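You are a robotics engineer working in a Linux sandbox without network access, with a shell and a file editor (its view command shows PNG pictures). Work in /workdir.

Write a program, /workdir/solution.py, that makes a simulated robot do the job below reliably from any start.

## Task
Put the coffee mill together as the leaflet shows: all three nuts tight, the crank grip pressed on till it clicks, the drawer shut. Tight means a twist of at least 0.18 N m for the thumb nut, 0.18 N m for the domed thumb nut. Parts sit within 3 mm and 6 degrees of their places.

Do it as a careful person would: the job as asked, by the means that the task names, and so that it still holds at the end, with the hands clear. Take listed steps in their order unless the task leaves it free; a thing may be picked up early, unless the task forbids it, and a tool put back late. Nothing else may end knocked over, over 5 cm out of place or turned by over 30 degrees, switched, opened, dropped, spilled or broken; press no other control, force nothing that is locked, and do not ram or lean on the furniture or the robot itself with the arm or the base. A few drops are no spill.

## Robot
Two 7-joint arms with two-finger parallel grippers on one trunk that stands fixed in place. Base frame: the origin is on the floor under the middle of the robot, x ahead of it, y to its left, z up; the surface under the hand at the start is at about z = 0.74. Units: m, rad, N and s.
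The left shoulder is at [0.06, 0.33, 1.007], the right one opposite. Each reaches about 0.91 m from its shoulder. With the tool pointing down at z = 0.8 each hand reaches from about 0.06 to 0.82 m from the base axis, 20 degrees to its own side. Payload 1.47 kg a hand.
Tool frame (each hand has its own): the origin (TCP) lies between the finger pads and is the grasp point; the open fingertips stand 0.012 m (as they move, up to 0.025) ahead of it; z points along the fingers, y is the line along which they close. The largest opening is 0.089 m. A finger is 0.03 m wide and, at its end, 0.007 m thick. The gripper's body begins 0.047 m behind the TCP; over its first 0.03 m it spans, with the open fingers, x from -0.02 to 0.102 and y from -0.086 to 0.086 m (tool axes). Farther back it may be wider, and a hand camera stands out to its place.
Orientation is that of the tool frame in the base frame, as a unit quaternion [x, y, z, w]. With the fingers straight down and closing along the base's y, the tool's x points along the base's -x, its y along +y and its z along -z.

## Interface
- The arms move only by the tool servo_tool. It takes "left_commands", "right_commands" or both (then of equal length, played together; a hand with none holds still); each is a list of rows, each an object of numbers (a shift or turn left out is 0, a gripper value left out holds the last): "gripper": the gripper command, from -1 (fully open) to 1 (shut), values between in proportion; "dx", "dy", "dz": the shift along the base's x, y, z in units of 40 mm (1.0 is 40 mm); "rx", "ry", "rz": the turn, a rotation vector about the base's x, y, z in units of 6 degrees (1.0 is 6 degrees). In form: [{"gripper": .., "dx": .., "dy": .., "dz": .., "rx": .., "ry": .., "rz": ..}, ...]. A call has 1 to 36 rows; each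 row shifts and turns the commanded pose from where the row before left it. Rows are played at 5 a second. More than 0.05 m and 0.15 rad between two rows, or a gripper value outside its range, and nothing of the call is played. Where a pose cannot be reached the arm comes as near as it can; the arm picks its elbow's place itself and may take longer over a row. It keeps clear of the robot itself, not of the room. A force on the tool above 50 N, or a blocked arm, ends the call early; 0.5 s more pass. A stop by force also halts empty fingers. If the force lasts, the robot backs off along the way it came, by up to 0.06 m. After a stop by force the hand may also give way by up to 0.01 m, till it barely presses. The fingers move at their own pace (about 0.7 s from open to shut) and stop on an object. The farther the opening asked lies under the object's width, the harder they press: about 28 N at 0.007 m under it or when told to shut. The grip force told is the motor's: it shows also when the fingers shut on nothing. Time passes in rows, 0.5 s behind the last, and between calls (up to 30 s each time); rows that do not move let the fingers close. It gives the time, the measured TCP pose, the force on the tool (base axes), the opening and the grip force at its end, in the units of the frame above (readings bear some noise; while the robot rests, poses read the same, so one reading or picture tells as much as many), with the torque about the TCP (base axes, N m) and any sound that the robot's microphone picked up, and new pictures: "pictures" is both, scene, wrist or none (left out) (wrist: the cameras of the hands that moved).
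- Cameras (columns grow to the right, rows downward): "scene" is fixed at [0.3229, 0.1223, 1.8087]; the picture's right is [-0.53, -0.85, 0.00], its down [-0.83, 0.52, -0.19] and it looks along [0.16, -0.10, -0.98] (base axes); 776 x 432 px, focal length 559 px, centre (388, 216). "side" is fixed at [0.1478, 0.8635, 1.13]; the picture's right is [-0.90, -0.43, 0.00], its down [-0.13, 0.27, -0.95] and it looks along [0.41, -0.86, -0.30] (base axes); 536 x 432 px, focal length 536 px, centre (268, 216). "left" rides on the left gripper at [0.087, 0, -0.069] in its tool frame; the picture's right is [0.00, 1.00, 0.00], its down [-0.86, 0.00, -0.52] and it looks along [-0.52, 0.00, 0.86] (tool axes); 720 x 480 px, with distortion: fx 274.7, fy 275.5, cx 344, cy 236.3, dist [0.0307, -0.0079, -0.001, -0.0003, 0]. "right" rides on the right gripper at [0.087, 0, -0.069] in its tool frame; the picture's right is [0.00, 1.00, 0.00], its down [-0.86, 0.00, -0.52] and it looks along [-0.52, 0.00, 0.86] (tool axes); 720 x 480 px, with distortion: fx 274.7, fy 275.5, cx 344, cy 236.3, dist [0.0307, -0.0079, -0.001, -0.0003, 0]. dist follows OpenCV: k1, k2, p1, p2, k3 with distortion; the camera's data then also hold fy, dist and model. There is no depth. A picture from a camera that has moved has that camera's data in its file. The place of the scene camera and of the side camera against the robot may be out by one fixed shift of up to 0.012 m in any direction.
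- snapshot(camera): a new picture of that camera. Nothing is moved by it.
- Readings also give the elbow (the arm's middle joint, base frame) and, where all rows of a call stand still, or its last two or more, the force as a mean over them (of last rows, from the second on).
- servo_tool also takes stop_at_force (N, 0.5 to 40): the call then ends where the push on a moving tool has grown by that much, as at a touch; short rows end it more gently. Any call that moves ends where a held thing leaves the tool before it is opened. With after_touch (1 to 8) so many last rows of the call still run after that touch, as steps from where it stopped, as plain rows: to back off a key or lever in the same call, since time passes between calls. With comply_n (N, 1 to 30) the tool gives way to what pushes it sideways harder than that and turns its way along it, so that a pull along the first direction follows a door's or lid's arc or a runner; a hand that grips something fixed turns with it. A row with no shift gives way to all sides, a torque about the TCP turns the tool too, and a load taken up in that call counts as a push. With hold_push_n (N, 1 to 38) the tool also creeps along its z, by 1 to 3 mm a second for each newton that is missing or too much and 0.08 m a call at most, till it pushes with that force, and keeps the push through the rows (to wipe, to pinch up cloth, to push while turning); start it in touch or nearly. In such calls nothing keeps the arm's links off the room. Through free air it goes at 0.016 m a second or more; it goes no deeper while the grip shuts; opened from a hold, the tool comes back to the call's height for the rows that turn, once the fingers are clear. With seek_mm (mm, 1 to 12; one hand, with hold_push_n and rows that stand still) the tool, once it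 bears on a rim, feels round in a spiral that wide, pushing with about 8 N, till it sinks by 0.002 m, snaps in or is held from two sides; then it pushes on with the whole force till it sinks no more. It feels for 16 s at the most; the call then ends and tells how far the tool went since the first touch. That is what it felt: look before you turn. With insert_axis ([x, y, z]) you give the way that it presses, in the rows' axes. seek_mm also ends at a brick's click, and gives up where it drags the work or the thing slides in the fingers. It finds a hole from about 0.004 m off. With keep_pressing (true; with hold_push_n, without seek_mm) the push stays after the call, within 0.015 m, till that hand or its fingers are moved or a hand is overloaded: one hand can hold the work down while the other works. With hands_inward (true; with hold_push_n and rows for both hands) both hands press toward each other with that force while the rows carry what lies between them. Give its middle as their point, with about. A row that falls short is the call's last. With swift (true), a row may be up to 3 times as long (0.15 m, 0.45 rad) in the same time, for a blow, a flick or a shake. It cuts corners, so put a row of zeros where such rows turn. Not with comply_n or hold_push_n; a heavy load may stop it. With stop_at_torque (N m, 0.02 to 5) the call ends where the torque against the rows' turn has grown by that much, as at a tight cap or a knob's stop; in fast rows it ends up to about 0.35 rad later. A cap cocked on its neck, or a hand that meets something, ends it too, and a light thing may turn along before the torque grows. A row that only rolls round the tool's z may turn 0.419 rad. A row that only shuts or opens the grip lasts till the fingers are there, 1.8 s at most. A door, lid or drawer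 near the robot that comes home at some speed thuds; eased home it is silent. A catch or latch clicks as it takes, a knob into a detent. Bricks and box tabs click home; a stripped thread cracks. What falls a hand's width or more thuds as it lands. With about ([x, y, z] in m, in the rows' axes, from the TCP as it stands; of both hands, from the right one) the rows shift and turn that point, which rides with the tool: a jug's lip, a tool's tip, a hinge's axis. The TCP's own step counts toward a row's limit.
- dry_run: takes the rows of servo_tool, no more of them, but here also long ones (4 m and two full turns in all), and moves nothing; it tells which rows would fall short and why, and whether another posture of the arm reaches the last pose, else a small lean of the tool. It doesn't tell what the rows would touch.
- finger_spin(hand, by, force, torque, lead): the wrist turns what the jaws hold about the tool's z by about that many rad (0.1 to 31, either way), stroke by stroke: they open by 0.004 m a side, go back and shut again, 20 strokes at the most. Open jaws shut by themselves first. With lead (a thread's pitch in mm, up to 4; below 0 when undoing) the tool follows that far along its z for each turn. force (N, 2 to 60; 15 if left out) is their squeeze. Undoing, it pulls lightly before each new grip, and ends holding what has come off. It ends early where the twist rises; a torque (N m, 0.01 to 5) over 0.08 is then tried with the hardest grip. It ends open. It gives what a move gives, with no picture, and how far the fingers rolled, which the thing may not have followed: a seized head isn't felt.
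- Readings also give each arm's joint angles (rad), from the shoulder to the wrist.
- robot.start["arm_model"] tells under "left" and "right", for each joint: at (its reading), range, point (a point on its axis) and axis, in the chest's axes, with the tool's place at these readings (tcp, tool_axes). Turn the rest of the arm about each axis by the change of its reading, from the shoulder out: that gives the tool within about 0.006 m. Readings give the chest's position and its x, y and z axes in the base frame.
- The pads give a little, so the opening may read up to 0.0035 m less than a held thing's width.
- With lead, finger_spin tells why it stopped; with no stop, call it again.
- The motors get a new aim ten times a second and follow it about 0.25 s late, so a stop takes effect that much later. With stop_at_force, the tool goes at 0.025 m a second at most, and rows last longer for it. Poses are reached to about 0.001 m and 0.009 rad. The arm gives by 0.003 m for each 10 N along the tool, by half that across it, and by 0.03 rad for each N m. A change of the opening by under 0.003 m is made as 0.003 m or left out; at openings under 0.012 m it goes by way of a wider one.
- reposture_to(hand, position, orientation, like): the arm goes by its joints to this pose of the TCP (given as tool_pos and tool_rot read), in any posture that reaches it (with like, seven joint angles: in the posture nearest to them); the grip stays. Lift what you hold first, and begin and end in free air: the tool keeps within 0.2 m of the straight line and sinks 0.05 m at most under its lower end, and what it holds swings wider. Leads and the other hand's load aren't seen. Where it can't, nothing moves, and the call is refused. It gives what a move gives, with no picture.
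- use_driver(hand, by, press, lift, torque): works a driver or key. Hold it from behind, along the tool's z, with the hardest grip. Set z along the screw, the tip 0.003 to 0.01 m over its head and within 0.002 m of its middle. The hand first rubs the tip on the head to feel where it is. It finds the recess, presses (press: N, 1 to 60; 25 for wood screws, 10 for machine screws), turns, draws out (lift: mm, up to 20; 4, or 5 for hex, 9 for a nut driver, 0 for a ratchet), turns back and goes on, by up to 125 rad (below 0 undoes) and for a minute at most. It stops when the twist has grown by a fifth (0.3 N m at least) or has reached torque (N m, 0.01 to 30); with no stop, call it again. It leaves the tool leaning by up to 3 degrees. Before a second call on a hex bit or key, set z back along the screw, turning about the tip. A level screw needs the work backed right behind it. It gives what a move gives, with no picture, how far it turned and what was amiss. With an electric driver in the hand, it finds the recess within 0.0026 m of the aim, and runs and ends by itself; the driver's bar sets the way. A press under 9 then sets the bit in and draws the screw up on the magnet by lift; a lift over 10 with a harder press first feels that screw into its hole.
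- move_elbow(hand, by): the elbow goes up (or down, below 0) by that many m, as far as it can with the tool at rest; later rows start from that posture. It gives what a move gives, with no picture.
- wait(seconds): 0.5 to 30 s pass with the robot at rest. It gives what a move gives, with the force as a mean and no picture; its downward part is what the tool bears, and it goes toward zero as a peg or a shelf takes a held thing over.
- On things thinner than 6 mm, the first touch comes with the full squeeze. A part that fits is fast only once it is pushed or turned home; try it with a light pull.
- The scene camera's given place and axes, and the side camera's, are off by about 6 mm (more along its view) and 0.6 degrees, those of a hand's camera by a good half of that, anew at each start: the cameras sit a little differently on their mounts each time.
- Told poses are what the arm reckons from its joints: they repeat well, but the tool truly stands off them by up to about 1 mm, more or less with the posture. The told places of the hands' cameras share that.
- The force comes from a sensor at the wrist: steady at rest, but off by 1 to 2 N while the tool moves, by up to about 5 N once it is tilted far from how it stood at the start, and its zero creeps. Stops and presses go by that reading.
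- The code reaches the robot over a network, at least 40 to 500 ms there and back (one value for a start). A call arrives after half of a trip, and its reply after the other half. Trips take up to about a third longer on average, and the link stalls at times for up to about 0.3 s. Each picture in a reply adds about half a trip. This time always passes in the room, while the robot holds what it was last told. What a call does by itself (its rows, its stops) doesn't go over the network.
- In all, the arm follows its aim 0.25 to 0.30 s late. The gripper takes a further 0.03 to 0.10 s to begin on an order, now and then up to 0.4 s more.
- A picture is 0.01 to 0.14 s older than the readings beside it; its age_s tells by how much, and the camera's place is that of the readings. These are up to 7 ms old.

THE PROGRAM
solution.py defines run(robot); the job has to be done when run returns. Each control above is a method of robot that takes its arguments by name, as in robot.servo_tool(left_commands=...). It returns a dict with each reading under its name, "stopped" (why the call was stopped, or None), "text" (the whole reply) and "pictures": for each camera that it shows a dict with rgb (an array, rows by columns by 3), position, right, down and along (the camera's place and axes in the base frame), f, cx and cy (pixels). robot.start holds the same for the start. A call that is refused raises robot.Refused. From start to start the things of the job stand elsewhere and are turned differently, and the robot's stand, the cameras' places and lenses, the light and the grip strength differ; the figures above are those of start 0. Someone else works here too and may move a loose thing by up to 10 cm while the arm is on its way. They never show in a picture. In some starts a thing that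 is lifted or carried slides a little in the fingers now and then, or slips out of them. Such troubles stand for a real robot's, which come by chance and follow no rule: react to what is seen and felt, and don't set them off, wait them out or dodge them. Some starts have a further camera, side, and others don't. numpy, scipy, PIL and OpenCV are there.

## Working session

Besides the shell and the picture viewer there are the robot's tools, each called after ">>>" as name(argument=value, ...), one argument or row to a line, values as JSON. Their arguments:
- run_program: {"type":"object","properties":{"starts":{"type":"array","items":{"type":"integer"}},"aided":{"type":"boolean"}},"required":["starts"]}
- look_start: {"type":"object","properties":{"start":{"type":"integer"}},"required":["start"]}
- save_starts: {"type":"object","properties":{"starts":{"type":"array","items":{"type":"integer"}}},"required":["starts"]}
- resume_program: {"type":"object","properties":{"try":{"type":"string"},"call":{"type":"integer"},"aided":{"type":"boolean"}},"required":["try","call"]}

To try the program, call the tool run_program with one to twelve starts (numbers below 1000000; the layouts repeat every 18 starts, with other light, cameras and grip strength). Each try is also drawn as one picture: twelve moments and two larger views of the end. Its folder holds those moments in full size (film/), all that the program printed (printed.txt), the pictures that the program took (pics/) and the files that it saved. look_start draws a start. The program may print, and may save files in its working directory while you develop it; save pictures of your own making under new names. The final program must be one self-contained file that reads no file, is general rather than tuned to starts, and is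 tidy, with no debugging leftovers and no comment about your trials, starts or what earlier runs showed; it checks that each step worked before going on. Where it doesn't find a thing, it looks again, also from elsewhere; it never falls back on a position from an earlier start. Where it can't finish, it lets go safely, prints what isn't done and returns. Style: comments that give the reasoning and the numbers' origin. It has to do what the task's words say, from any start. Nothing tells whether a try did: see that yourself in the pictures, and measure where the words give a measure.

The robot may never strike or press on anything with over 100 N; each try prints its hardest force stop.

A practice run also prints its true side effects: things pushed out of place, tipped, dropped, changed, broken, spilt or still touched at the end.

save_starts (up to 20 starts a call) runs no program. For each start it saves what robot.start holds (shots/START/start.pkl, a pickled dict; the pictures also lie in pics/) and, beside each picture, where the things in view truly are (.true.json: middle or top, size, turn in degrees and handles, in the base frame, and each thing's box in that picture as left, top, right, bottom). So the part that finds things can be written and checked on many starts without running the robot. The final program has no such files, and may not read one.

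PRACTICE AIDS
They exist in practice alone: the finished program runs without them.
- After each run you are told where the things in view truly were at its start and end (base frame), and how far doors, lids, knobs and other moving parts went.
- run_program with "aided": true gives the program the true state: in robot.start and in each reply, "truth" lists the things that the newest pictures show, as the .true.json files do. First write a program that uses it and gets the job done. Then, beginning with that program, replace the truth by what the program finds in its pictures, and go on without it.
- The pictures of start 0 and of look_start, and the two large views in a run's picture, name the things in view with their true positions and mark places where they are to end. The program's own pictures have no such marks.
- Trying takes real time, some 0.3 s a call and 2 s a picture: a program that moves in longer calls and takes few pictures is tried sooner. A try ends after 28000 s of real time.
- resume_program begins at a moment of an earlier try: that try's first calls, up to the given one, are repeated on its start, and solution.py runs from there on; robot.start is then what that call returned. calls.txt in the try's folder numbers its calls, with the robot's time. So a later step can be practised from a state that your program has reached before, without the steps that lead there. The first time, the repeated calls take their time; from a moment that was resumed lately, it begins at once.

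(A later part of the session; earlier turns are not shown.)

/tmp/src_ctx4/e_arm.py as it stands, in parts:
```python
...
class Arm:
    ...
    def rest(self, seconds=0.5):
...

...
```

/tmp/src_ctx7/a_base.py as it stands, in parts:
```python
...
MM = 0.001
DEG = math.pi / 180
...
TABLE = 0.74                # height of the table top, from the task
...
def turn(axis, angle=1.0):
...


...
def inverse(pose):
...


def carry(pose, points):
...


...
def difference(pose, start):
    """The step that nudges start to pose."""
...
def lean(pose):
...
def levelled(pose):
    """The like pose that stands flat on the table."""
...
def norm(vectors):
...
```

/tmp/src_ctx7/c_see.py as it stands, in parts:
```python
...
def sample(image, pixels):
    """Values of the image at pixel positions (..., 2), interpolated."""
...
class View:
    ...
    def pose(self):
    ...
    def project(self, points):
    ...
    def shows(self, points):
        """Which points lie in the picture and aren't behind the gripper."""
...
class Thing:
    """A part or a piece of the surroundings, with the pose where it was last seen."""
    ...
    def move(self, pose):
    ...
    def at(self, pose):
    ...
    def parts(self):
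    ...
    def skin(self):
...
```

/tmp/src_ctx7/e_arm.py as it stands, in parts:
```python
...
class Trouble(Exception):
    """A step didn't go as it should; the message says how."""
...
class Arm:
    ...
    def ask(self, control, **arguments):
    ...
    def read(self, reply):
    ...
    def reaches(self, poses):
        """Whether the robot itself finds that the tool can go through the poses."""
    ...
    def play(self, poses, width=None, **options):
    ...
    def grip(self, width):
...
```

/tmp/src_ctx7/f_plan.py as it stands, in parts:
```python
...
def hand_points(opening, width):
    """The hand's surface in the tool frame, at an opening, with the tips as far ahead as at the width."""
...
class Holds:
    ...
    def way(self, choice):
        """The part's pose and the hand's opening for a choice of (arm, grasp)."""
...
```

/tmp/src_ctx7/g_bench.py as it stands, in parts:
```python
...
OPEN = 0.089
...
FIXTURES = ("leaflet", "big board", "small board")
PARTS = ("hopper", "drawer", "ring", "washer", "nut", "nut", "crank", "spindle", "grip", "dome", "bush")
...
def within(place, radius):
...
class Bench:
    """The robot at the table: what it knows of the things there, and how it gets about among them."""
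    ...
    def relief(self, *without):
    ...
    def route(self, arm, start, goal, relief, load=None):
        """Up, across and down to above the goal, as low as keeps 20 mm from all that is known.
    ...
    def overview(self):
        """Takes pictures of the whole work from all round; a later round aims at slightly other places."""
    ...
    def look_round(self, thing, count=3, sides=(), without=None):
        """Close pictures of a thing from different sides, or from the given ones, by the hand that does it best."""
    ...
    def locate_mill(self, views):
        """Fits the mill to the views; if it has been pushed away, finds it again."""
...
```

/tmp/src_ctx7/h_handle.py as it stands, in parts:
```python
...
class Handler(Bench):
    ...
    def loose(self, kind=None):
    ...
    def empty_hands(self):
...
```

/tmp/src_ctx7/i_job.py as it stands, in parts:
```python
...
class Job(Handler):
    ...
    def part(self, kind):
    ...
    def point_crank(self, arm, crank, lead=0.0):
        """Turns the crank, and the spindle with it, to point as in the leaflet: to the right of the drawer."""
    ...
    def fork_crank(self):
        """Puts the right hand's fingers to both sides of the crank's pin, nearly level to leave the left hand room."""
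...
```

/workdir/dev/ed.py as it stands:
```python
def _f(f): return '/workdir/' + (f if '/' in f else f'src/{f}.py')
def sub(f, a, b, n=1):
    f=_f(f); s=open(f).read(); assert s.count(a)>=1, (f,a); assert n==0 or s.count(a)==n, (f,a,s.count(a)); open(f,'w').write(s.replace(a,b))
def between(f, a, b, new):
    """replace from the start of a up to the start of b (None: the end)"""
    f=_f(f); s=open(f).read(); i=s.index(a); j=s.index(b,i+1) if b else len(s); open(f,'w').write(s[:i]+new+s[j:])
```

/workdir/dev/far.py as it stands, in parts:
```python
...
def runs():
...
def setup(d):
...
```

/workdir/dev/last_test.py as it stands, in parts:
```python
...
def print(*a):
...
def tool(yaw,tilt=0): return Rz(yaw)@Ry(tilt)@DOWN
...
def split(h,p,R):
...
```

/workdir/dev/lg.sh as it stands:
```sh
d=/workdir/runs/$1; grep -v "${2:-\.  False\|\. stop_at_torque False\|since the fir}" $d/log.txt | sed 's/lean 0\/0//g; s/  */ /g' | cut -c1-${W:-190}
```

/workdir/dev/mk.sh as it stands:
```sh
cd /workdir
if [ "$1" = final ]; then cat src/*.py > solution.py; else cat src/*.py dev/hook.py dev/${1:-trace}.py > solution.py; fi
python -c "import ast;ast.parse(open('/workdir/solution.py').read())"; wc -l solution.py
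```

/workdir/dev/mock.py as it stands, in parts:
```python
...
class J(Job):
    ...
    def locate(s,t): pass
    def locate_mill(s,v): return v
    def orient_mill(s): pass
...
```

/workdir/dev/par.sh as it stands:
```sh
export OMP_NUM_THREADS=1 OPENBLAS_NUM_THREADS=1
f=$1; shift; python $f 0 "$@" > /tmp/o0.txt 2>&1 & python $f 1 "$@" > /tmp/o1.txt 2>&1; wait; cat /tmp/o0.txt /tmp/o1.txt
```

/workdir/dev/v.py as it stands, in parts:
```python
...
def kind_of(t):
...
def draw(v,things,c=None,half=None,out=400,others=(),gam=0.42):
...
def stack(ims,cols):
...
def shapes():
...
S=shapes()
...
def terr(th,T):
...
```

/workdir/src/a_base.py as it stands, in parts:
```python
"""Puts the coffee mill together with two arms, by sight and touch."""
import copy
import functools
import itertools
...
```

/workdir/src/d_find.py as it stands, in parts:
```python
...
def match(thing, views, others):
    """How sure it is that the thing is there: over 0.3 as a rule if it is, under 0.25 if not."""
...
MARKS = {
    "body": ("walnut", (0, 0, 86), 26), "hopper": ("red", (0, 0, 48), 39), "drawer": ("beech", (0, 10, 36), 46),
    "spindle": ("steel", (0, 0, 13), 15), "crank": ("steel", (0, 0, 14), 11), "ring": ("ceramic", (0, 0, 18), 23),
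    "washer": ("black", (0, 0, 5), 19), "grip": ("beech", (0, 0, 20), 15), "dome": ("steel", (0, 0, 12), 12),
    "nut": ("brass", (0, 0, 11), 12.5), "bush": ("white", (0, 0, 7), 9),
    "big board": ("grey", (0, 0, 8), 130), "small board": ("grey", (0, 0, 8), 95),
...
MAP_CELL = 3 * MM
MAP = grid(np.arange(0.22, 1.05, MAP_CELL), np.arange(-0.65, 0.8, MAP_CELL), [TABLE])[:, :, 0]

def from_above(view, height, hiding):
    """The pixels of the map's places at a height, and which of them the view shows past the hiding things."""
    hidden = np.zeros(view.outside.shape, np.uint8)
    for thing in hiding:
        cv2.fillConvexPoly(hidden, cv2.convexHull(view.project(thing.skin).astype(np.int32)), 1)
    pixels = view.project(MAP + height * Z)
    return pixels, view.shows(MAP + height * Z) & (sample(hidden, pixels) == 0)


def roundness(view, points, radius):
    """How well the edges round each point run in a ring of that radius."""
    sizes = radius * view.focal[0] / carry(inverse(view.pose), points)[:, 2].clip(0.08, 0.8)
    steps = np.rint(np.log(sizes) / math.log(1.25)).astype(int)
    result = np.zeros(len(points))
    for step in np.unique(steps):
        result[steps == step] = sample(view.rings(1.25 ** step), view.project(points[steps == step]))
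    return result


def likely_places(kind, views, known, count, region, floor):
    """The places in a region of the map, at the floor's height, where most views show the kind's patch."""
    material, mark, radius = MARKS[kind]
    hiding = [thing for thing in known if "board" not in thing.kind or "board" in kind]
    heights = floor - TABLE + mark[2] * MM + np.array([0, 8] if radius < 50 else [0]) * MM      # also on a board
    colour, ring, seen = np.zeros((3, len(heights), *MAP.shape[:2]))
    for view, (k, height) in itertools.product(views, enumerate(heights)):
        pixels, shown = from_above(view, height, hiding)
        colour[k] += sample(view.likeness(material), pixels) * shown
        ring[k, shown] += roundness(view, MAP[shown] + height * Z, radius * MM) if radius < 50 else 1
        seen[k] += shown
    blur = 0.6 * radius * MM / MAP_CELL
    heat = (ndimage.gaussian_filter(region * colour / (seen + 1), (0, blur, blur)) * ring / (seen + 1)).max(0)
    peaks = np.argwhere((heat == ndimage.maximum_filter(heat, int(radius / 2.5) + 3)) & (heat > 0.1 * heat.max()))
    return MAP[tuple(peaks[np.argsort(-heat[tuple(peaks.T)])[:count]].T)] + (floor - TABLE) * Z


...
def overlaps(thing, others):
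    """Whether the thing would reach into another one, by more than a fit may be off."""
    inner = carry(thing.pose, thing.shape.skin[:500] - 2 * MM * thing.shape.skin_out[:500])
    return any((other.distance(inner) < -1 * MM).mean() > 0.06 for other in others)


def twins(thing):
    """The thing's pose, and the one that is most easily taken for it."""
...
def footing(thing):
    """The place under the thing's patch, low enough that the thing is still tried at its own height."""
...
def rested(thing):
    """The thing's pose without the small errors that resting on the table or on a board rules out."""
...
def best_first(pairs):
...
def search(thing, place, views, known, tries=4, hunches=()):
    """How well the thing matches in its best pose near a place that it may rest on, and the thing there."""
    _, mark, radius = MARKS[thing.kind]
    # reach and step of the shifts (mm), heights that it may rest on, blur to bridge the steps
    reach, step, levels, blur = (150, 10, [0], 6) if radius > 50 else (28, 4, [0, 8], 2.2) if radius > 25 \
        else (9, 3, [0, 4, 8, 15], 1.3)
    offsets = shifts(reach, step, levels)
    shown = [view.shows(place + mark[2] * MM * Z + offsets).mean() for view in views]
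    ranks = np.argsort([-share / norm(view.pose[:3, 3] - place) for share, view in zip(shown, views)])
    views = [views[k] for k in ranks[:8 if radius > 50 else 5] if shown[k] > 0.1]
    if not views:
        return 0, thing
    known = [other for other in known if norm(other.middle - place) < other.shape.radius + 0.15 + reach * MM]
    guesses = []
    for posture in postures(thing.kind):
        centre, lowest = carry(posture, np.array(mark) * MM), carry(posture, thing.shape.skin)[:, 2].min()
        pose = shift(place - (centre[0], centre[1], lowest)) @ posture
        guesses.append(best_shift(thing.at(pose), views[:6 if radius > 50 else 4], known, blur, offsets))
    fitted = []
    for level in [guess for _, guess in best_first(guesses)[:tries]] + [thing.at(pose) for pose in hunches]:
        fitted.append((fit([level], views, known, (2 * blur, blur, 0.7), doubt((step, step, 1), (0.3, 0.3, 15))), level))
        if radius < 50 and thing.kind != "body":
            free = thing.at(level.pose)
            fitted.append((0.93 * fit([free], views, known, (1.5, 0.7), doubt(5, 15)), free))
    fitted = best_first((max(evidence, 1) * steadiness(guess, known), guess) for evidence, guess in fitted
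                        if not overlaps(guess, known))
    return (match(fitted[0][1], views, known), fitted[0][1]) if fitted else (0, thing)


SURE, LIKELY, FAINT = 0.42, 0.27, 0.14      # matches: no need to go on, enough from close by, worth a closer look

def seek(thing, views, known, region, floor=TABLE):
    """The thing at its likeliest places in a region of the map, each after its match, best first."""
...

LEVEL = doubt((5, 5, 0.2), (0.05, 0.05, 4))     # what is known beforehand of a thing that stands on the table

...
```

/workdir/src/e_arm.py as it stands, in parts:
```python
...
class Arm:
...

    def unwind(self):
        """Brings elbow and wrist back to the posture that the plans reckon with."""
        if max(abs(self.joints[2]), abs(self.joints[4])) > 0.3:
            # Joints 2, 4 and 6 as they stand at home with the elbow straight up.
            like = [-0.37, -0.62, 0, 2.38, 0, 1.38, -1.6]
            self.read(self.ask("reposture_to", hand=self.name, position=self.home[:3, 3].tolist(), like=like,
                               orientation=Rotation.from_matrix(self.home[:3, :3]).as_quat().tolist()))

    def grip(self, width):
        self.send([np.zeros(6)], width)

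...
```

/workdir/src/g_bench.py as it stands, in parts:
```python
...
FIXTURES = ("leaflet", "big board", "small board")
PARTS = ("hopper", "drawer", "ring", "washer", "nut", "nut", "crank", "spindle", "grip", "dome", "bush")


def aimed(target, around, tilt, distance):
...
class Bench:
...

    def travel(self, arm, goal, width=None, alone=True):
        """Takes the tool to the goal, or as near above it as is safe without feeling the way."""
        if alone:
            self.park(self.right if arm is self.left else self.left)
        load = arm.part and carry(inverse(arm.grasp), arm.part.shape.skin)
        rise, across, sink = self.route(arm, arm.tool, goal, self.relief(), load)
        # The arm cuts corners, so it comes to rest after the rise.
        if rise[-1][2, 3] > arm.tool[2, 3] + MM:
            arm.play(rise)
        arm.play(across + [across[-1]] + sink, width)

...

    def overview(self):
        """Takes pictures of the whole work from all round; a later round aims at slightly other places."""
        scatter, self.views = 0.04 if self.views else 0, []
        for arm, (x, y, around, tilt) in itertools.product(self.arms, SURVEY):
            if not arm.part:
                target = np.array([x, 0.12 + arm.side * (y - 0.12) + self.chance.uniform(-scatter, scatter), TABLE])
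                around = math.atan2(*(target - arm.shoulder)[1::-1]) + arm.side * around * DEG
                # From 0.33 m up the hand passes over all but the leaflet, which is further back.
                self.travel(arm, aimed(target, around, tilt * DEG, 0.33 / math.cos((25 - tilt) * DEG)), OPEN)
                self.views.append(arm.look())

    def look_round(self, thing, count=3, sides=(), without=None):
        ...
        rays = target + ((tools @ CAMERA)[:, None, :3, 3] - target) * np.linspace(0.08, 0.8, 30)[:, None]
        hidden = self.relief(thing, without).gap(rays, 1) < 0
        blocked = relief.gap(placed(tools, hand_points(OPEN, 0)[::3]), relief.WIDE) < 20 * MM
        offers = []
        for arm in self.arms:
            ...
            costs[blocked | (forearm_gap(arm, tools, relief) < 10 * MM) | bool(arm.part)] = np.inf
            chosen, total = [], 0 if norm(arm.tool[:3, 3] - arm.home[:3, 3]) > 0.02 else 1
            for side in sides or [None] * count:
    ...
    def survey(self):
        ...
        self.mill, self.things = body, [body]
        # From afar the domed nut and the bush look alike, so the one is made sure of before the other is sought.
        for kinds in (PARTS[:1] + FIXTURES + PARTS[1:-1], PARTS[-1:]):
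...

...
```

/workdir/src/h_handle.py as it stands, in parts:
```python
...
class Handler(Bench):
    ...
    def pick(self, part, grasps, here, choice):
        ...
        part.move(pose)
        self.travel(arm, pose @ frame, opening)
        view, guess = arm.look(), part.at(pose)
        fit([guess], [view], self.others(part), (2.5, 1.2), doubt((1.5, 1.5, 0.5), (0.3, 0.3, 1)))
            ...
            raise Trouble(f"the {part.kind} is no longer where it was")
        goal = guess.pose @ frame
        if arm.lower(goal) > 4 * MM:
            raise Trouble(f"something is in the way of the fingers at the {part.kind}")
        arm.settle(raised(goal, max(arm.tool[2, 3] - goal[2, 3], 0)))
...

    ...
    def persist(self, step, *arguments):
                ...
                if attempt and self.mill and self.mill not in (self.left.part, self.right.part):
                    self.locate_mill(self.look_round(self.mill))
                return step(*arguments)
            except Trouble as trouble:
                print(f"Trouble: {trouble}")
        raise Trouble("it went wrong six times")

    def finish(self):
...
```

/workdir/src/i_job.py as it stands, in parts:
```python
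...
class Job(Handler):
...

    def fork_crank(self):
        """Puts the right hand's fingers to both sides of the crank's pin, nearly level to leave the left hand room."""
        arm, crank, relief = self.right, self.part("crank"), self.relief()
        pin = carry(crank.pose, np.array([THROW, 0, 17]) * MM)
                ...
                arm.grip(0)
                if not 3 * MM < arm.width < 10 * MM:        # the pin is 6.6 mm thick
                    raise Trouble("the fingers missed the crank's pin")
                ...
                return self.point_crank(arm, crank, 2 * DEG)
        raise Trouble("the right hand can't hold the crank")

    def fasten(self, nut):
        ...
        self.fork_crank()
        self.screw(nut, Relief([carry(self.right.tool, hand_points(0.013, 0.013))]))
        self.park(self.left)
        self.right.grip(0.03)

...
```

```bash
cd /workdir; python - <<'E'
exec(open('dev/ed.py').read())
sub('a_base','import copy\n','import contextlib\nimport copy\n')
between('e_arm','    def unwind(self):','    def grip(self','''    def is_home(self):
        return norm(self.tool[:3, 3] - self.home[:3, 3]) < 0.02

    def unwind(self):
        """Goes home by its joints, into the posture that the plans reckon with."""
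        like = [-0.37, -0.62, 0, 2.38, 0, 1.38, -1.6]       # as the joints stand there with the elbow straight up
        self.read(self.ask("reposture_to", hand=self.name, position=self.home[:3, 3].tolist(), like=like,
                           orientation=Rotation.from_matrix(self.home[:3, :3]).as_quat().tolist()))

''')
between('g_bench','    def travel(self','    def overview(self','''    def go(self, arm, goal, width):
        """Follows the route to the goal if the arm can. True if it did."""
        load = arm.part and carry(inverse(arm.grasp), arm.part.shape.skin)
        rise, across, sink = self.route(arm, arm.tool, goal, self.relief(), load)
        if not arm.reaches(rise + across + sink):
            return False
        # The arm cuts corners, so it comes to rest after the rise.
        if rise[-1][2, 3] > arm.tool[2, 3] + MM:
            arm.play(rise)
        arm.play(across + [across[-1]] + sink, width)
        return True

    def travel(self, arm, goal, width=None, alone=True):
        """Takes the tool to the goal, or as near above it as is safe without feeling the way."""
        if alone:
            self.park(self.right if arm is self.left else self.left)
        # The shoulder can wind up bit by bit towards joint 1's end at 3.05 rad; from home it starts afresh.
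        if (abs(arm.joints[0]) > 2.3 and not arm.part) or not self.go(arm, goal, width):
            self.park(arm)
            if not self.go(arm, goal, width):
                raise Trouble(f"the {arm.name} arm can't reach there")

    def park(self, arm):
        if arm.is_home():
            return
        if not self.go(arm, arm.home, None if arm.part else OPEN):
            for _ in range(10):     # with a joint at its end it rises by only a centimetre a call
                with contextlib.suppress(Trouble):
                    arm.rise(max(arm.home[2, 3] - arm.tool[2, 3], MM))
        # A part isn't swung about for less than a quarter turn of the upper arm or the forearm.
        if not arm.is_home() or np.abs(arm.joints[[2, 4]]).max() > (1.5 if arm.part else 0.3):
            arm.unwind()

''')
sub('g_bench','chosen, total = [], 0 if norm(arm.tool[:3, 3] - arm.home[:3, 3]) > 0.02 else 1','chosen, total = [], int(arm.is_home())')
between('g_bench','        # From afar the domed nut and the bush look alike','    def locate_mill','''        self.find([Thing(kind, self.shapes[kind], body.pose) for kind in PARTS[:1] + FIXTURES + PARTS[1:]])

    def find(self, things):
        """Finds things in the pictures of the whole table, and looks closer at the doubtful parts."""
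        self.things, doubtful = [thing for thing in self.things if thing not in things], []
        while things:
            # From afar the domed nut and the bush look alike, so the one that matches better goes first.
            rivals = [thing for thing in things if things[0].kind in LOOK_ALIKES and thing.kind in LOOK_ALIKES]
            score, found, thing = best_first(
                (*seek(thing, self.views, self.others(), self.near if thing.kind in PARTS else self.top)[0], thing)
                for thing in rivals or things[:1])[0]
            things = [other for other in things if other is not thing]
            thing.move(rested(found) if thing.kind in PARTS else levelled(found.pose))
            if thing.kind in PARTS or score > FAINT:
                self.things.append(thing)
            if thing.kind in PARTS and (score < 0.35 or thing.kind in LOOK_ALIKES):
                doubtful.append(thing)
        for thing in doubtful:
            self.locate(thing)

    def locate(self, thing):
        """Makes sure from close by how a loose part lies.

        If it isn't there, the search goes on round that place, then in the pictures of the whole
        table, then twice in new ones.
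        """
        leads, tried, others = [(1, thing.at(thing.pose))], [], self.others(thing)
        best, found = FAINT, None
        for stage, looks in enumerate((2, 2, 3, 3)):
            if stage > 1:
                self.overview()
            if stage:
                leads += seek(thing, self.views, others, self.near)
            for _ in range(looks):
                # A place gets a second look only if the match there is good.
                leads = best_first((score, lead) for score, lead in leads if score > best and sum(
                    norm(lead.middle - place) < 15 * MM for place in tried) < 1 + (score > LIKELY))
                if not leads:
                    break
                thing.move(leads.pop(0)[1].pose)
                tried.append(thing.middle)
                with contextlib.suppress(Trouble):      # a place that no hand can look at is of no use
                    views = self.look_round(thing)
                    best, found = best_first([(best, found), search(thing, footing(thing), views, others, 80, twins(thing))])[0]
                    if best > LIKELY:
                        return thing.move(rested(found))
                    leads += seek(thing, views, others, self.near & within(thing.middle, 0.15))
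            # In glare or deep shade a weaker match will do, once the whole table has shown nothing better.
            if stage and best > (LIKELY + FAINT) / 2:
                return thing.move(rested(found))
        raise Trouble(f"the {thing.kind} can't be found")

''')
sub('g_bench','''"grip", "dome", "bush")
''','''"grip", "dome", "bush")
LOOK_ALIKES = PARTS[-2:]
''')
sub('h_handle','''        self.travel(arm, pose @ frame, opening)
''','''        self.travel(arm, pose @ frame, OPEN)        # narrower, the fingers could hide the part
''')
sub('h_handle','''        goal = guess.pose @ frame
''','''        goal = guess.pose @ frame
        arm.grip(opening)
''')
sub('h_handle','''                    self.locate_mill(self.look_round(self.mill))
''','''                    self.locate_mill(self.look_round(self.mill))
                if attempt == 4 and step != self.survey:    # one part may have been taken for another
                    self.empty_hands()
                    self.overview()
                    self.find([part for part in self.loose() if part.skin[:, 2].min() < TABLE + 0.04])
''')
between('i_job','    def fork_crank(self):','        arm, crank, relief','''    def fork_crank(self):
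        """Puts the right hand's fingers to both sides of the crank's end, nearly level to leave the left hand room."""
''')
between('i_job','                if not 3 * MM < arm.width < 10 * MM:','        raise Trouble("the right hand can','''                if not 3 * MM < arm.width < 22 * MM:        # the pin is 6.6 mm thick, the disc under it 19.2
                    raise Trouble("the fingers missed the crank's end")
                # The crank has to sink freely under the nut, so it gets 2 mm of play a side, or 1.4 degrees.
                arm.grip(arm.width + 4 * MM)
                return self.point_crank(arm, crank, 1.4 * DEG)
''')
sub('i_job','hand_points(0.013, 0.013))]))','hand_points(0.023, 0.023))]))')
sub('i_job','self.right.grip(0.03)','self.right.grip(0.034)')
E
cat /tmp/o0.txt /tmp/o1.txt; for s in 43 47 49 52 40; do echo == $s; W=150 sh dev/lg.sh 031_start$s | awk '/STEP 1 /{f=1} f' | grep -B2 -A5 "TROUBLE" | grep -v "fork_crank\|seated True dome\|crank at\|^--" | head -20; done
```

```text
029_start18 L0 (bush 0.60>0.42) 73s
029_start21 L3 | washer 0.16 e133 | crank 0.27 e737 (dome 0.42>0.25) | bush 0.19 e938 99s
029_start24 L6 | spindle 0.30 e5 (dome 0.43>0.33) | bush 0.33 e1 66s
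029_start28 L10 | nut 0.26 e3 | crank 0.21 e626 | grip 0.29 e0 (bush 0.56>0.44) 100s
031_start40 L4 (bush 0.69>0.39) 88s
031_start43 L7 | spindle 0.28 e4 (bush 0.65>0.32) | dome 0.32 e2 94s
031_start47 L11 (bush 0.49>0.35) 79s
029_start20 L2 | spindle 0.29 e1 (bush 0.63>0.50) 64s
029_start23 L5 | nut 0.29 e3 (bush 0.61>0.44) 58s
029_start27 L9 (dome 0.43>0.30) | bush 0.27 e2 72s
029_start32 L14 | nut 0.21 e417 | grip 0.17 e378 (bush 0.68>0.42) 93s
031_start42 L6 | spindle 0.27 e3 (dome 0.40>0.31) | bush 0.31 e2 78s
031_start44 L8 | grip 0.31 e2 (bush 0.52>0.37) 84s
031_start48 L12 | spindle 0.30 e2 | grip 0.33 e1 (bush 0.47>0.36) | dome 0.29 e1 86s
031_start51 L15 (bush 0.45>0.33) 79s
== 43
[243 1114s] picked w 9.1 F [-0.6 0.1 -0.9]
[244 1116s] ! servo_tool {'stopped': 'stopped in row 4 (left hand): the held thing left the tool; the commanded pose is now the measured one', 'stoppe
[244 1116s] TROUBLE in line_up stopped in row 4 (left hand): the held thing left the tool; the commanded pose is now the measured one
[257 1146s] seated False spindle 0.04 [ 5.7 0.6 -1.1] [ 1. -4. -0.] | mill 0.36 err [ 1. -0.8 0.1] yaw -0.4
[263 1158s] close spindle 0.37 err [ 0.5 0.3 -1.1] 
[264 1158s] plan spindle l t0 s-4 > l t0 s17 0+0+0
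[275 1184s] picked w 9.1 F [-0.7 0.4 -0.2]
[278 1188s] sight held 0.29 [ 1.2 0.2 -0.7] [ 0.5 1.8 -0.4] err [-0.2 0.2 0.4] lean 2/1 | base 0.34 err [ 1.6 -0.8 0.6] yaw -0.3 rel [-1.8 0.9 -0.2]
[931 2593s] GAVE UP it went wrong six times
[938 2605s] END cpu 1186
== 47
[893 2420s] picked w 24.4 F [-0.7 0.4 1.4]
[894 2423s] ! servo_tool {'stopped': 'stopped in row 8 (left hand): the held thing left the tool; the commanded pose is now the measured one', 'heard'
[894 2423s] TROUBLE in line_up stopped in row 8 (left hand): the held thing left the tool; the commanded pose is now the measured one
[911 2461s] seated False dome 0.02 [-0.5 0. 2. ] [ 0. 5. -0.] | mill 0.46 err [ 0.9 -0.2 0.2] yaw -0.4
[920 2482s] close dome 0.44 err [ 0.7 -0.2 0.7] lean 48/49
[923 2494s] plan dome l t21 s17 > l t30 s-42 2+1+2
[931 2509s] picked w 24.8 F [-0.8 0.3 0.9]
[1068 2800s] GAVE UP it went wrong six times
[1075 2812s] END cpu 712
== 49
[476 1190s] picked w 38.4 F [-1.4 -0.4 -1. ]
[477 1192s] ! servo_tool {'stopped': 'stopped in row 7 (left hand): the held thing left the tool; the commanded pose is now the measured one', 'heard'
[477 1192s] TROUBLE in line_up stopped in row 7 (left hand): the held thing left the tool; the commanded pose is now the measured one
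[492 1226s] seated False washer 0.03 [ 1.3 0.9 -0.5] [ 8. -3. 0.] | mill 0.44 err [-0.5 -1.3 -0.2] yaw 0.2
[500 1248s] close washer 0.55 err [ 0.3 -0.2 0.1] 
[503 1261s] plan washer l t0 s-3 > l t0 s-4 1+1+5
[510 1276s] picked w 38.4 F [-1.4 -0.5 -1.1]
[513 1283s] sight held 0.51 [-0. 0.2 0.6] [-0.1 1.3 0. ] err [-0.7 -1.3 -0.4] lean 2/0 | base 0.45 err [-0.6 -1.4 -0.2] yaw 0.5 rel [-0.1 0.1 -0.2]
[734 1802s] GAVE UP it went wrong six times
[740 1813s] END cpu 327
== 52
[469 1595s] picked w 25.0 F [ 1.3 -0.8 -1.3]
[471 1600s] ! servo_tool {'stopped': 'stopped in row 6 (left hand): the held thing left the tool; the commanded pose is now the measured one', 'heard'
[471 1600s] TROUBLE in line_up stopped in row 6 (left hand): the held thing left the tool; the commanded pose is now the measured one
[486 1631s] seated False nut -0.00 [-1.2 -4. -0. ] [ 1. -3. -0.] | mill 0.33 err [ 0.6 0.8 -0.3] yaw -0.2
[495 1650s] close nut 0.02 err [-12.3 -33.8 6.7] lean 130/0
[503 1671s] close nut 0.60 err [ 0.5 0.5 -0.5] lean 1/0
[504 1671s] plan nut l t0 s-3 > l t0 s-68 1+1+0
[517 1695s] picked w 25.0 F [ 1.3 -1. -1.4]
[1021 2786s] GAVE UP it went wrong six times
[1028 2799s] END cpu 671
== 40
[458 1428s] work_in True [ 0.5 -0.3 0.6] F [-0.1 -0.4 -1.8]
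[465 1447s] seated False hopper 0.44 [ 0.3 3.7 -0.9] [ 0. -0. -0.] | mill 0.36 err [ 0.2 -1.9 0. ] yaw -0.1
[465 1447s] TROUBLE in install the hopper doesn't sit in its place
[478 1479s] seated True hopper 0.51 [ 0.6 0.3 -1.2] [-0. 0. -1.] | mill 0.36 err [ 0.3 -1.6 0. ] yaw -0.1
[478 1479s] STEP 5 screw a thumb nut on cpu 633
[484 1494s] close nut 0.54 err [ 0.5 -1. -0.3] lean 2/0
[485 1494s] plan nut l t0 s-34 > l t0 s-86 1+1+1
[495 1512s] picked w 24.4 F [ 0.5 0.2 -1.2]
[988 2560s] GAVE UP it went wrong six times
[994 2570s] END cpu 692
```

```bash
cd /workdir; cat /tmp/o0.txt /tmp/o1.txt | tail -4; cat > /tmp/b.py <<'E'
exec(open('dev/far.py').read())
for d,kinds in (('029_start21',('washer','crank','bush')),('029_start28',('crank',)),('029_start32',('nut','grip')),('031_start43',('crank',))):
    d='runs/'+d; V,T,things,near,top=setup(d)
    for kind in kinds:
      for t in [t for t in T if kind_of(t)==kind]:
        known=[x for x in things if x.kind!=kind and (x.kind in FIXTURES or (terr(x,T)[0] and terr(x,T)[1][0]<10))]
        c=np.array(t['centre']); 
        if kind=='crank': c=c-turn(Z,t['yaw']*DEG)[:3,0]*0.042
        P=likely_places(kind,V,known,40,near,TABLE); r=np.flatnonzero(norm(P[:,:2]-c[:2])<0.012)
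        s,th=search(Thing(kind,S[kind],np.eye(4)),np.r_[c[:2],TABLE],V,known)
        i=tuple(((c[:2]-MAP[0,0,:2])/MAP_CELL).astype(int))
        print(d[5:],kind,np.round(c,3),t['tilt'],'near',near[i],'top',top[i],'rank',r[:1],f'{s:.2f}',np.round(terr(th,T)[1],0),'shown',sum(v.shows(c[None])[0] for v in V),[x.kind for x in things if x.kind in FIXTURES],flush=True)
E
python /tmp/b.py
```

```text
031_start42 L6 | spindle 0.27 e3 (dome 0.40>0.31) | bush 0.31 e2 78s
031_start44 L8 | grip 0.31 e2 (bush 0.52>0.37) 84s
031_start48 L12 | spindle 0.30 e2 | grip 0.33 e1 (bush 0.47>0.36) | dome 0.29 e1 86s
031_start51 L15 (bush 0.45>0.33) 79s
029_start21 washer [ 0.575 -0.168  0.752] 0 near True top True rank [0] 0.00 [958.   0.] shown 8 ['leaflet', 'big board', 'small board']
029_start21 crank [ 0.458 -0.237  0.764] 0 near True top True rank [3] 0.51 [4. 0.] shown 6 ['leaflet', 'big board', 'small board']
029_start21 bush [0.5   0.443 0.754] 0 near True top True rank [0] 0.56 [ 3. 21.] shown 6 ['leaflet', 'big board', 'small board']
029_start28 crank [ 0.374 -0.218  0.759] 12 near True top True rank [20] 0.42 [1. 0.] shown 3 ['leaflet', 'big board', 'small board']
029_start32 nut [0.561 0.317 0.756] 0 near True top True rank [0] 0.53 [1. 6.] shown 8 ['leaflet', 'big board', 'small board']
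029_start32 nut [0.627 0.225 0.752] 90 near True top True rank [1] 0.17 [ 6. 33.] shown 8 ['leaflet', 'big board', 'small board']
029_start32 grip [ 0.506 -0.172  0.765] 0 near True top True rank [0] 0.55 [1. 0.] shown 8 ['leaflet', 'big board', 'small board']
031_start43 crank [ 0.643 -0.133  0.76 ] 12 near True top True rank [17] 0.41 [ 2. -0.] shown 8 ['leaflet', 'big board', 'small board']
```

```bash
cd /workdir; cat > /tmp/b.py <<'E'
exec(open('dev/far.py').read())
ims=[]
for d,kind in (('029_start21','washer'),('029_start28','crank'),('031_start43','crank'),('029_start32','nut')):
    d='runs/'+d; V,T,things,near,top=setup(d)
    t=[t for t in T if kind_of(t)==kind][-1]; c=np.array(t['centre'])
    vs=sorted([v for v in V if v.shows(c[None])[0]],key=lambda v:norm(v.pose[:3,3]-c))[:4]
    b=[x for x in things if 'board' in x.kind]
    for x in b: print(d,x.kind,np.round(terr(x,T)[1],1))
    row=[draw(v,b if kind=='washer' else [],c=v.project(c),half=60 if kind!='nut' else 30,out=280) for v in vs]
    ims+=row+[row[0]*0]*(4-len(row))
cv2.imwrite('view/a.png',stack(ims,4))
E
python /tmp/b.py
```

```text
runs/029_start21 big board [0.2 0.5]
runs/029_start21 small board [0.5 0.3]
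runs/029_start28 big board [1.  0.1]
runs/029_start28 small board [1.7 0.1]
runs/031_start43 big board [1.5 0.3]
runs/031_start43 small board [ 0.6 -0.5]
runs/029_start32 big board [1.  0.2]
runs/029_start32 small board [ 0.9 -0.1]
```

View /workdir/view/a.png

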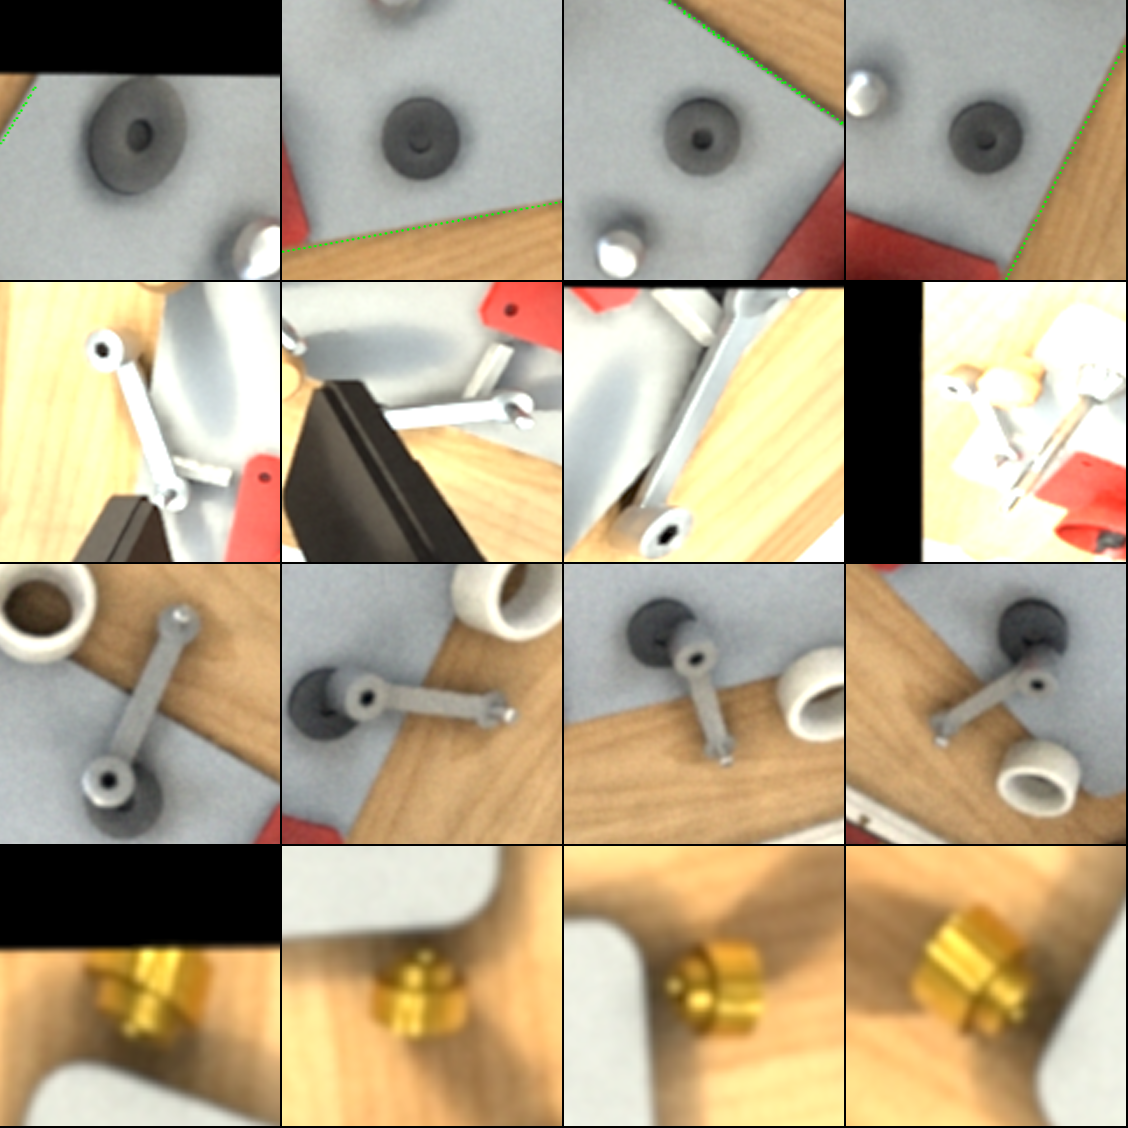

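```bash
cd /workdir; cat > /tmp/b.py <<'E'
exec(open('dev/far.py').read())
d='runs/029_start21'; V,T,things,near,top=setup(d)
print([(x.kind,np.round(x.middle,3)) for x in things if x.kind in ('body','washer','crank','bush')+FIXTURES])
print([np.round(difference(e.mount,np.eye(4))*1000,1) for e in {v.eye for v in V}], [np.round(difference(v.d['mount'],np.eye(4))*1000,1) for v in load(d,[12])])
known=[x for x in things if x.kind in FIXTURES]
o=overlaps
def overlaps(th,ot):
    r=o(th,ot); print('   ',np.round(th.middle,4),round(lean(th.pose)/DEG),r,round(match(th,V,ot),2)); return r
s,th=search(Thing('washer',S['washer'],np.eye(4)),np.r_[0.575,-0.168,TABLE],V,known)
print(s)
print(terr(things[0],T))
E
python /tmp/b.py; W=150 sh dev/lg.sh 029_start21 | head -8
```

```text
[('body', array([0.604, 0.097, 0.791])), ('leaflet', array([0.817, 0.031, 0.871])), ('big board', array([ 0.522, -0.203,  0.748])), ('small board', array([0.566, 0.366, 0.744])), ('washer', array([ 0.464, -0.24 ,  0.758])), ('crank', array([0.542, 0.453, 0.757]))]
[array([ 2. ,  0.5, -0.8,  5.9, -3. , -9.3]), array([ 0.8,  3.9,  5. , -4.8,  3.5,  4.4])] [array([ 0.8,  3.7,  4.9, -5.3,  3.2,  4.7])]
    [ 0.5755 -0.168   0.7497] 20 True 0.6
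    [ 0.5757 -0.168   0.7489] 8 True 0.64
    [ 0.5753 -0.1683  0.7502] 20 True 0.55
    [ 0.5757 -0.1679  0.7495] 13 True 0.64
    [ 0.5759 -0.168   0.7497] 20 True 0.62
    [ 0.5757 -0.1681  0.7492] 10 True 0.64
    [ 0.5758 -0.1681  0.7497] 20 True 0.62
    [ 0.5758 -0.168   0.7494] 15 True 0.63
0
({'name': 'coffee mill body', 'centre': [0.604, 0.097, 0.791], 'size': [0.145, 0.145, 0.102], 'yaw': 167.0, 'tilt': 0, 'foot_top_z': [0.74, 0.842]}, (np.float64(0.3923085601770928), 0.3333077738714394))
[0 0s] STEP 0 find the parts cpu 6
[35 104s] close washer 0.05 err [-119.9 -74.9 7.5] 
[42 121s] close washer 0.53 err [ 0.7 0.3 -0.4] 
[50 145s] close crank 0.17 err [ 78.2 740.7 -6.7] lean 9/0 yaw 111.3
[56 187s] close crank 0.17 err [152.1 753. -9.8] lean 37/0 yaw 106.2
[62 230s] close crank 0.08 err [107.6 739.3 -5.7] lean 22/0 yaw 121.1
[68 273s] close crank 0.11 err [119.9 751.9 -5. ] lean 26/0 yaw 123.6
[74 316s] close crank 0.10 err [100.6 747.4 -6.2] lean 8/0 yaw -62.8
```

```bash
cd /workdir; python - <<'E'
exec(open('dev/ed.py').read())
between('d_find','def from_above(','def roundness','''def from_above(view, height, hiding):
    """The pixels of the map's places at a height, and which of them the view shows past the hiding things."""
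    hidden = np.zeros(view.outside.shape, np.uint8)
    for thing in hiding:
        skin = thing.skin
        if skin[:, 2].max() > TABLE + height - 4 * MM:
            cv2.fillConvexPoly(hidden, cv2.convexHull(view.project(skin).astype(np.int32)), 1)
    pixels = view.project(MAP + height * Z)
    return pixels, view.shows(MAP + height * Z) & (sample(hidden, pixels) == 0)


''')
sub('d_find','def likely_places(kind, views, known, count, region, floor):\n    """The places in a region of the map, at the floor\'s height, where most views show the kind\'s patch."""','def likely_places(kind, views, known, region):\n    """The places in a region of the map where the views show the kind\'s patch, likeliest first."""')
sub('d_find','heights = floor - TABLE + mark[2] * MM + np.array([0, 8] if radius < 50 else [0]) * MM      # also on a board','heights = (mark[2] + np.array([0, 8, 16] if radius < 50 else [0])) * MM     # also on a board, or on a part there')
sub('d_find','return MAP[tuple(peaks[np.argsort(-heat[tuple(peaks.T)])[:count]].T)] + (floor - TABLE) * Z','return MAP[tuple(peaks[np.argsort(-heat[tuple(peaks.T)])].T)]')
sub('d_find','''2 * MM * thing.shape.skin_out[:500])
''','''2 * MM * thing.shape.skin_out[:500]) + 2.5 * MM * Z
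''')
sub('d_find','''    fitted = []
    for level in [guess for _, guess in best_first(guesses)[:tries]] + [thing.at(pose) for pose in hunches]:
''','''    # A leaning part shows more edges and tends to score higher, so the standing one is always tried too.
    guesses, fitted = guesses[:1] + best_first(guesses[1:])[:tries], []
    for level in [guess for _, guess in guesses] + [thing.at(pose) for pose in hunches]:
''')
between('d_find','SURE, LIKELY, FAINT =','LEVEL = doubt','''# Matches: no need to go on, enough from close by, enough for want of better, and a sign that it is still there.
SURE, LIKELY, WEAK, FAINT = 0.42, 0.27, 0.2, 0.14


def seek(thing, views, known, region, most=30):
    """The thing at its likeliest places in a region of the map, each after its match, best first."""
    found = [(0, thing)]
    for place in likely_places(thing.kind, views, known, region)[:most if MARKS[thing.kind][2] < 25 else 3]:
        found = best_first(found + [search(thing, place, views, known)])
        if found[0][0] > (SURE if len(found) < 8 else LIKELY):
            break
    return found


''')
between('g_bench','    def find(self, things):','    def locate_mill','''    def find(self, things):
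        """Finds things in the pictures of the whole table, and looks closer at the doubtful parts."""
        self.things = [thing for thing in self.things if thing not in things]
        known, doubtful = self.others(), []
        while things:
            # From afar the domed nut and the bush look alike, so the one that matches better goes first.
            rivals = [thing for thing in things if things[0].kind in LOOK_ALIKES and thing.kind in LOOK_ALIKES]
            score, found, thing = best_first(
                (*seek(thing, self.views, known, self.near if thing.kind in PARTS else self.top)[0], thing)
                for thing in rivals or things[:1])[0]
            things = [other for other in things if other is not thing]
            thing.move(rested(found) if thing.kind in PARTS else levelled(found.pose))
            if score > (LIKELY if thing.kind in PARTS else FAINT):
                known.append(thing)
            if thing.kind in PARTS or score > FAINT:
                self.things.append(thing)
            if thing.kind in PARTS and (score < 0.35 or thing.kind in LOOK_ALIKES):
                doubtful.append((score, thing))
        for _, thing in best_first(doubtful):
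            known.append(thing)
            self.locate(thing, [other for other in known if other is not thing])

    def locate(self, thing, known=None):
        """Makes sure from close by how a loose part lies.

        If it isn't there, the search goes on round that place, then in the pictures of the whole
        table, then twice in new ones.
        """
        leads, tried, known = [(1, thing.at(thing.pose))], [], known or self.others(thing)
        best, found = 0, None
        for stage, looks in enumerate((2, 2, 3, 3)):
            if stage > 1:
                self.overview()
            if stage:
                leads += seek(thing, self.views, known, self.near)
            for _ in range(looks):
                # A place gets a second look only if the match there is good.
                leads = best_first((score, lead) for score, lead in leads if score > best * (best > WEAK) and sum(
                    norm(lead.middle - place) < 15 * MM for place in tried) < 1 + (score > LIKELY))
                if not leads:
                    break
                thing.move(leads.pop(0)[1].pose)
                tried.append(thing.middle)
                with contextlib.suppress(Trouble):      # a place that no hand can look at is of no use
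                    views = self.look_round(thing)
                    best, found = best_first([(best, found), search(thing, footing(thing), views, known, 80, twins(thing))])[0]
                    if best > LIKELY:
                        return thing.move(rested(found))
                    nearby = seek(thing, views, known, self.near & within(thing.middle, 0.15), 6)
                    leads += [lead for lead in nearby if lead[0] > WEAK]
            # In glare or deep shade a weak match will do, once the whole table has shown nothing better.
            if stage and best > WEAK:
                return thing.move(rested(found))
        raise Trouble(f"the {thing.kind} can't be found")

''')
E
grep -n "likely_places\|seek(" src/*.py dev/mock.py dev/hook.py | cut -c1-150
cat > dev/far2.py <<'E'
exec(open('dev/far.py').read())
R=[d for d in runs() if d[5:] in sys.argv[2:] or len(sys.argv)==2][int(sys.argv[1])::2]
for d in R:
    V,T,things,near,top=setup(d); s=d[5:]+f" L{int(d.split('start')[1])%18}"; t0=time.time()
    b=Bench.__new__(Bench); b.things=[x for x in things if x.kind=='body' or x.kind in FIXTURES or x.kind=='hopper']; b.views,b.near,b.top=V,near,top
    out=[]
    def loc(th,known): out.append(f'{th.kind} {match(th,V,known):.2f} e{terr(th,T)[1][0]:.0f}')
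    b.locate=loc; b.find([Thing(k,S[k],np.eye(4)) for k in PARTS[1:]])
    print(s,'doubt:',' | '.join(out),'WRONG:',[x.kind for x in b.things if x.kind in PARTS and terr(x,T)[0] and terr(x,T)[1][0]>8],f'{time.time()-t0:.0f}s',flush=True)
E
sh dev/par.sh dev/far2.py 029_start21 029_start28 029_start32 031_start43 031_start52 031_start48
```

```text
src/d_find.py:110:def likely_places(kind, views, known, region):
src/d_find.py:229:def seek(thing, views, known, region, most=30):
src/d_find.py:232:    for place in likely_places(thing.kind, views, known, region)[:most if MARKS[thing.kind][2] < 25 else 3]:
src/g_bench.py:147:        _, body = seek(Thing("body", self.shapes["body"], np.eye(4)), self.views, [], self.near)[0]
src/g_bench.py:163:                (*seek(thing, self.views, known, self.near if thing.kind in PARTS else self.top)[0], thing)
src/g_bench.py:189:                leads += seek(thing, self.views, known, self.near)
src/g_bench.py:203:                    nearby = seek(thing, views, known, self.near & within(thing.middle, 0.15), 6)
029_start21 L3 doubt: bush 0.51 e4 | dome 0.40 e4 | grip 0.35 e2 | spindle 0.35 e1 WRONG: [] 58s
029_start32 L14 doubt: bush 0.62 e2 | dome 0.33 e1 | nut 0.24 e417 WRONG: ['nut'] 65s
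031_start48 L12 doubt: dome 0.48 e634 | nut 0.32 e1 | grip 0.31 e1 | spindle 0.28 e2 | bush 0.27 e904 WRONG: ['dome', 'bush'] 59s
029_start28 L10 doubt: bush 0.56 e1 | dome 0.38 e1 | crank 0.30 e199 | grip 0.26 e0 | nut 0.23 e1 WRONG: ['crank'] 72s
031_start43 L7 doubt: bush 0.58 e1 | dome 0.31 e555 | spindle 0.28 e4 WRONG: ['dome'] 55s
031_start52 L16 doubt: bush 0.64 e1 | dome 0.42 e6 | grip 0.30 e10 | spindle 0.32 e2 | nut 0.25 e2 WRONG: ['grip'] 67s
```

```bash
cd /workdir; python - <<'E'
exec(open('dev/ed.py').read())
sub('g_bench','''"grip", "dome", "bush")
LOOK_ALIKES = PARTS[-2:]
''','''"grip", "bush", "dome")
''')
between('g_bench','    def find(self, things):','    def locate(self','''    def find(self, things):
        """Finds things in the pictures of the whole table, and looks closer at the doubtful parts."""
        self.things = [thing for thing in self.things if thing not in things]
        known = self.others()
        for thing in things:
            part = thing.kind in PARTS
            score, found = seek(thing, self.views, known, self.near if part else self.top)[0]
            thing.move(rested(found) if part else levelled(found.pose))
            if score > (SURE if part else FAINT):
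                known.append(thing)
            if part or thing in known:
                self.things.append(thing)
        # The tallest go first, as the hand could hit them while it looks at the rest.
        for thing in sorted(self.things, key=lambda thing: -thing.shape.high[2]):
            if thing not in known:
                self.locate(thing, known)
                known.append(thing)

''')
sub('g_bench','''                leads += seek(thing, self.views, known, self.near)
''','''                fresh = [~within(place, 15 * MM) for place in tried]
                leads += seek(thing, self.views, known, np.all([self.near, *fresh], 0))
''')
sub('g_bench','norm(lead.middle - place) < 15 * MM','norm(footing(lead) - place) < 15 * MM')
sub('g_bench','tried.append(thing.middle)','tried.append(footing(thing))')
sub('g_bench','search(thing, footing(thing), views, known, 80, twins(thing))','search(thing, tried[-1], views, known, 80, twins(thing))')
sub('dev/far2.py',"b.locate=loc;","b.locate=loc; b.others=lambda: list(b.things);")
E
sh dev/par.sh dev/far2.py 029_start24 029_start28 029_start27 031_start43 031_start52 031_start48; sh dev/mk.sh
```

```text
029_start24 L6 doubt: spindle 0.30 e5 | bush 0.34 e1 WRONG: [] 48s
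029_start28 L10 doubt: grip 0.26 e0 | dome 0.38 e1 | crank 0.30 e199 | nut 0.23 e1 WRONG: ['crank'] 81s
031_start48 L12 doubt: spindle 0.28 e2 | grip 0.31 e1 | nut 0.32 e1 WRONG: ['dome'] 65s
029_start27 L9 doubt: spindle 0.39 e0 | nut 0.34 e1 | bush 0.30 e402 WRONG: ['bush'] 58s
031_start43 L7 doubt: spindle 0.28 e4 | grip 0.34 e2 | dome 0.31 e555 | washer 0.45 e1 WRONG: ['dome'] 60s
031_start52 L16 doubt: spindle 0.32 e2 | grip 0.30 e10 | nut 0.25 e2 WRONG: ['grip'] 83s
2166 solution.py
```

```bash
cd /workdir; cat > /tmp/b.py <<'E'
exec(open('dev/far.py').read())
ims=[]
for d in ('031_start48','031_start43'):
    d='runs/'+d; V,T,things,near,top=setup(d)
    known=[x for x in things if x.kind not in('dome','spindle','grip','crank','bush') and (x.kind in FIXTURES or terr(x,T)[1][0]<10)]
    s,b=seek(Thing('bush',S['bush'],np.eye(4)),V,known,near)[0]; print('bush',s,b.middle,terr(b,T)[1]); b.move(rested(b)); known.append(b)
    for s,th in seek(Thing('dome',S['dome'],np.eye(4)),V,known,near)[:3]:
        t=min(T,key=lambda t:norm(th.middle-t['centre'])); print(f'{s:.2f}',np.round(th.middle,3),round(lean(th.pose)/DEG),t['name'],np.round(th.middle-t['centre'],3))
        c=th.middle; vs=sorted([v for v in V if v.shows(c[None])[0]],key=lambda v:norm(v.pose[:3,3]-c))[:2]
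        ims+=[draw(v,[th],half=26,out=200) for v in vs]+[np.zeros((200,200,3),np.uint8)]*(2-len(vs))
cv2.imwrite('view/a.png',stack(ims,6))
E
python /tmp/b.py
```

```text
bush 0.47159251152111026 [0.50987699 0.41745358 0.75311221] (np.float64(1.0497010154699171), 1.6253446409330847)
0.45 [0.513 0.421 0.753] 142 white bush [ 0.003  0.003 -0.001]
0.41 [ 0.611 -0.117  0.757] 14 crank [-0.041  0.003 -0.   ]
0.29 [ 0.428 -0.211  0.749] 9 domed thumb nut [-0.001 -0.    -0.002]
bush 0.6459319918954971 [0.51449353 0.3610597  0.75312474] (np.float64(1.4603475137866506), 2.385589865849513)
0.34 [0.521 0.36  0.753] 25 white bush [ 0.007 -0.    -0.001]
0.32 [ 0.647 -0.133  0.768] 25 thrust washer [0.007 0.012 0.016]
0.32 [ 0.484 -0.193  0.753] 25 domed thumb nut [0.001 0.001 0.001]
```

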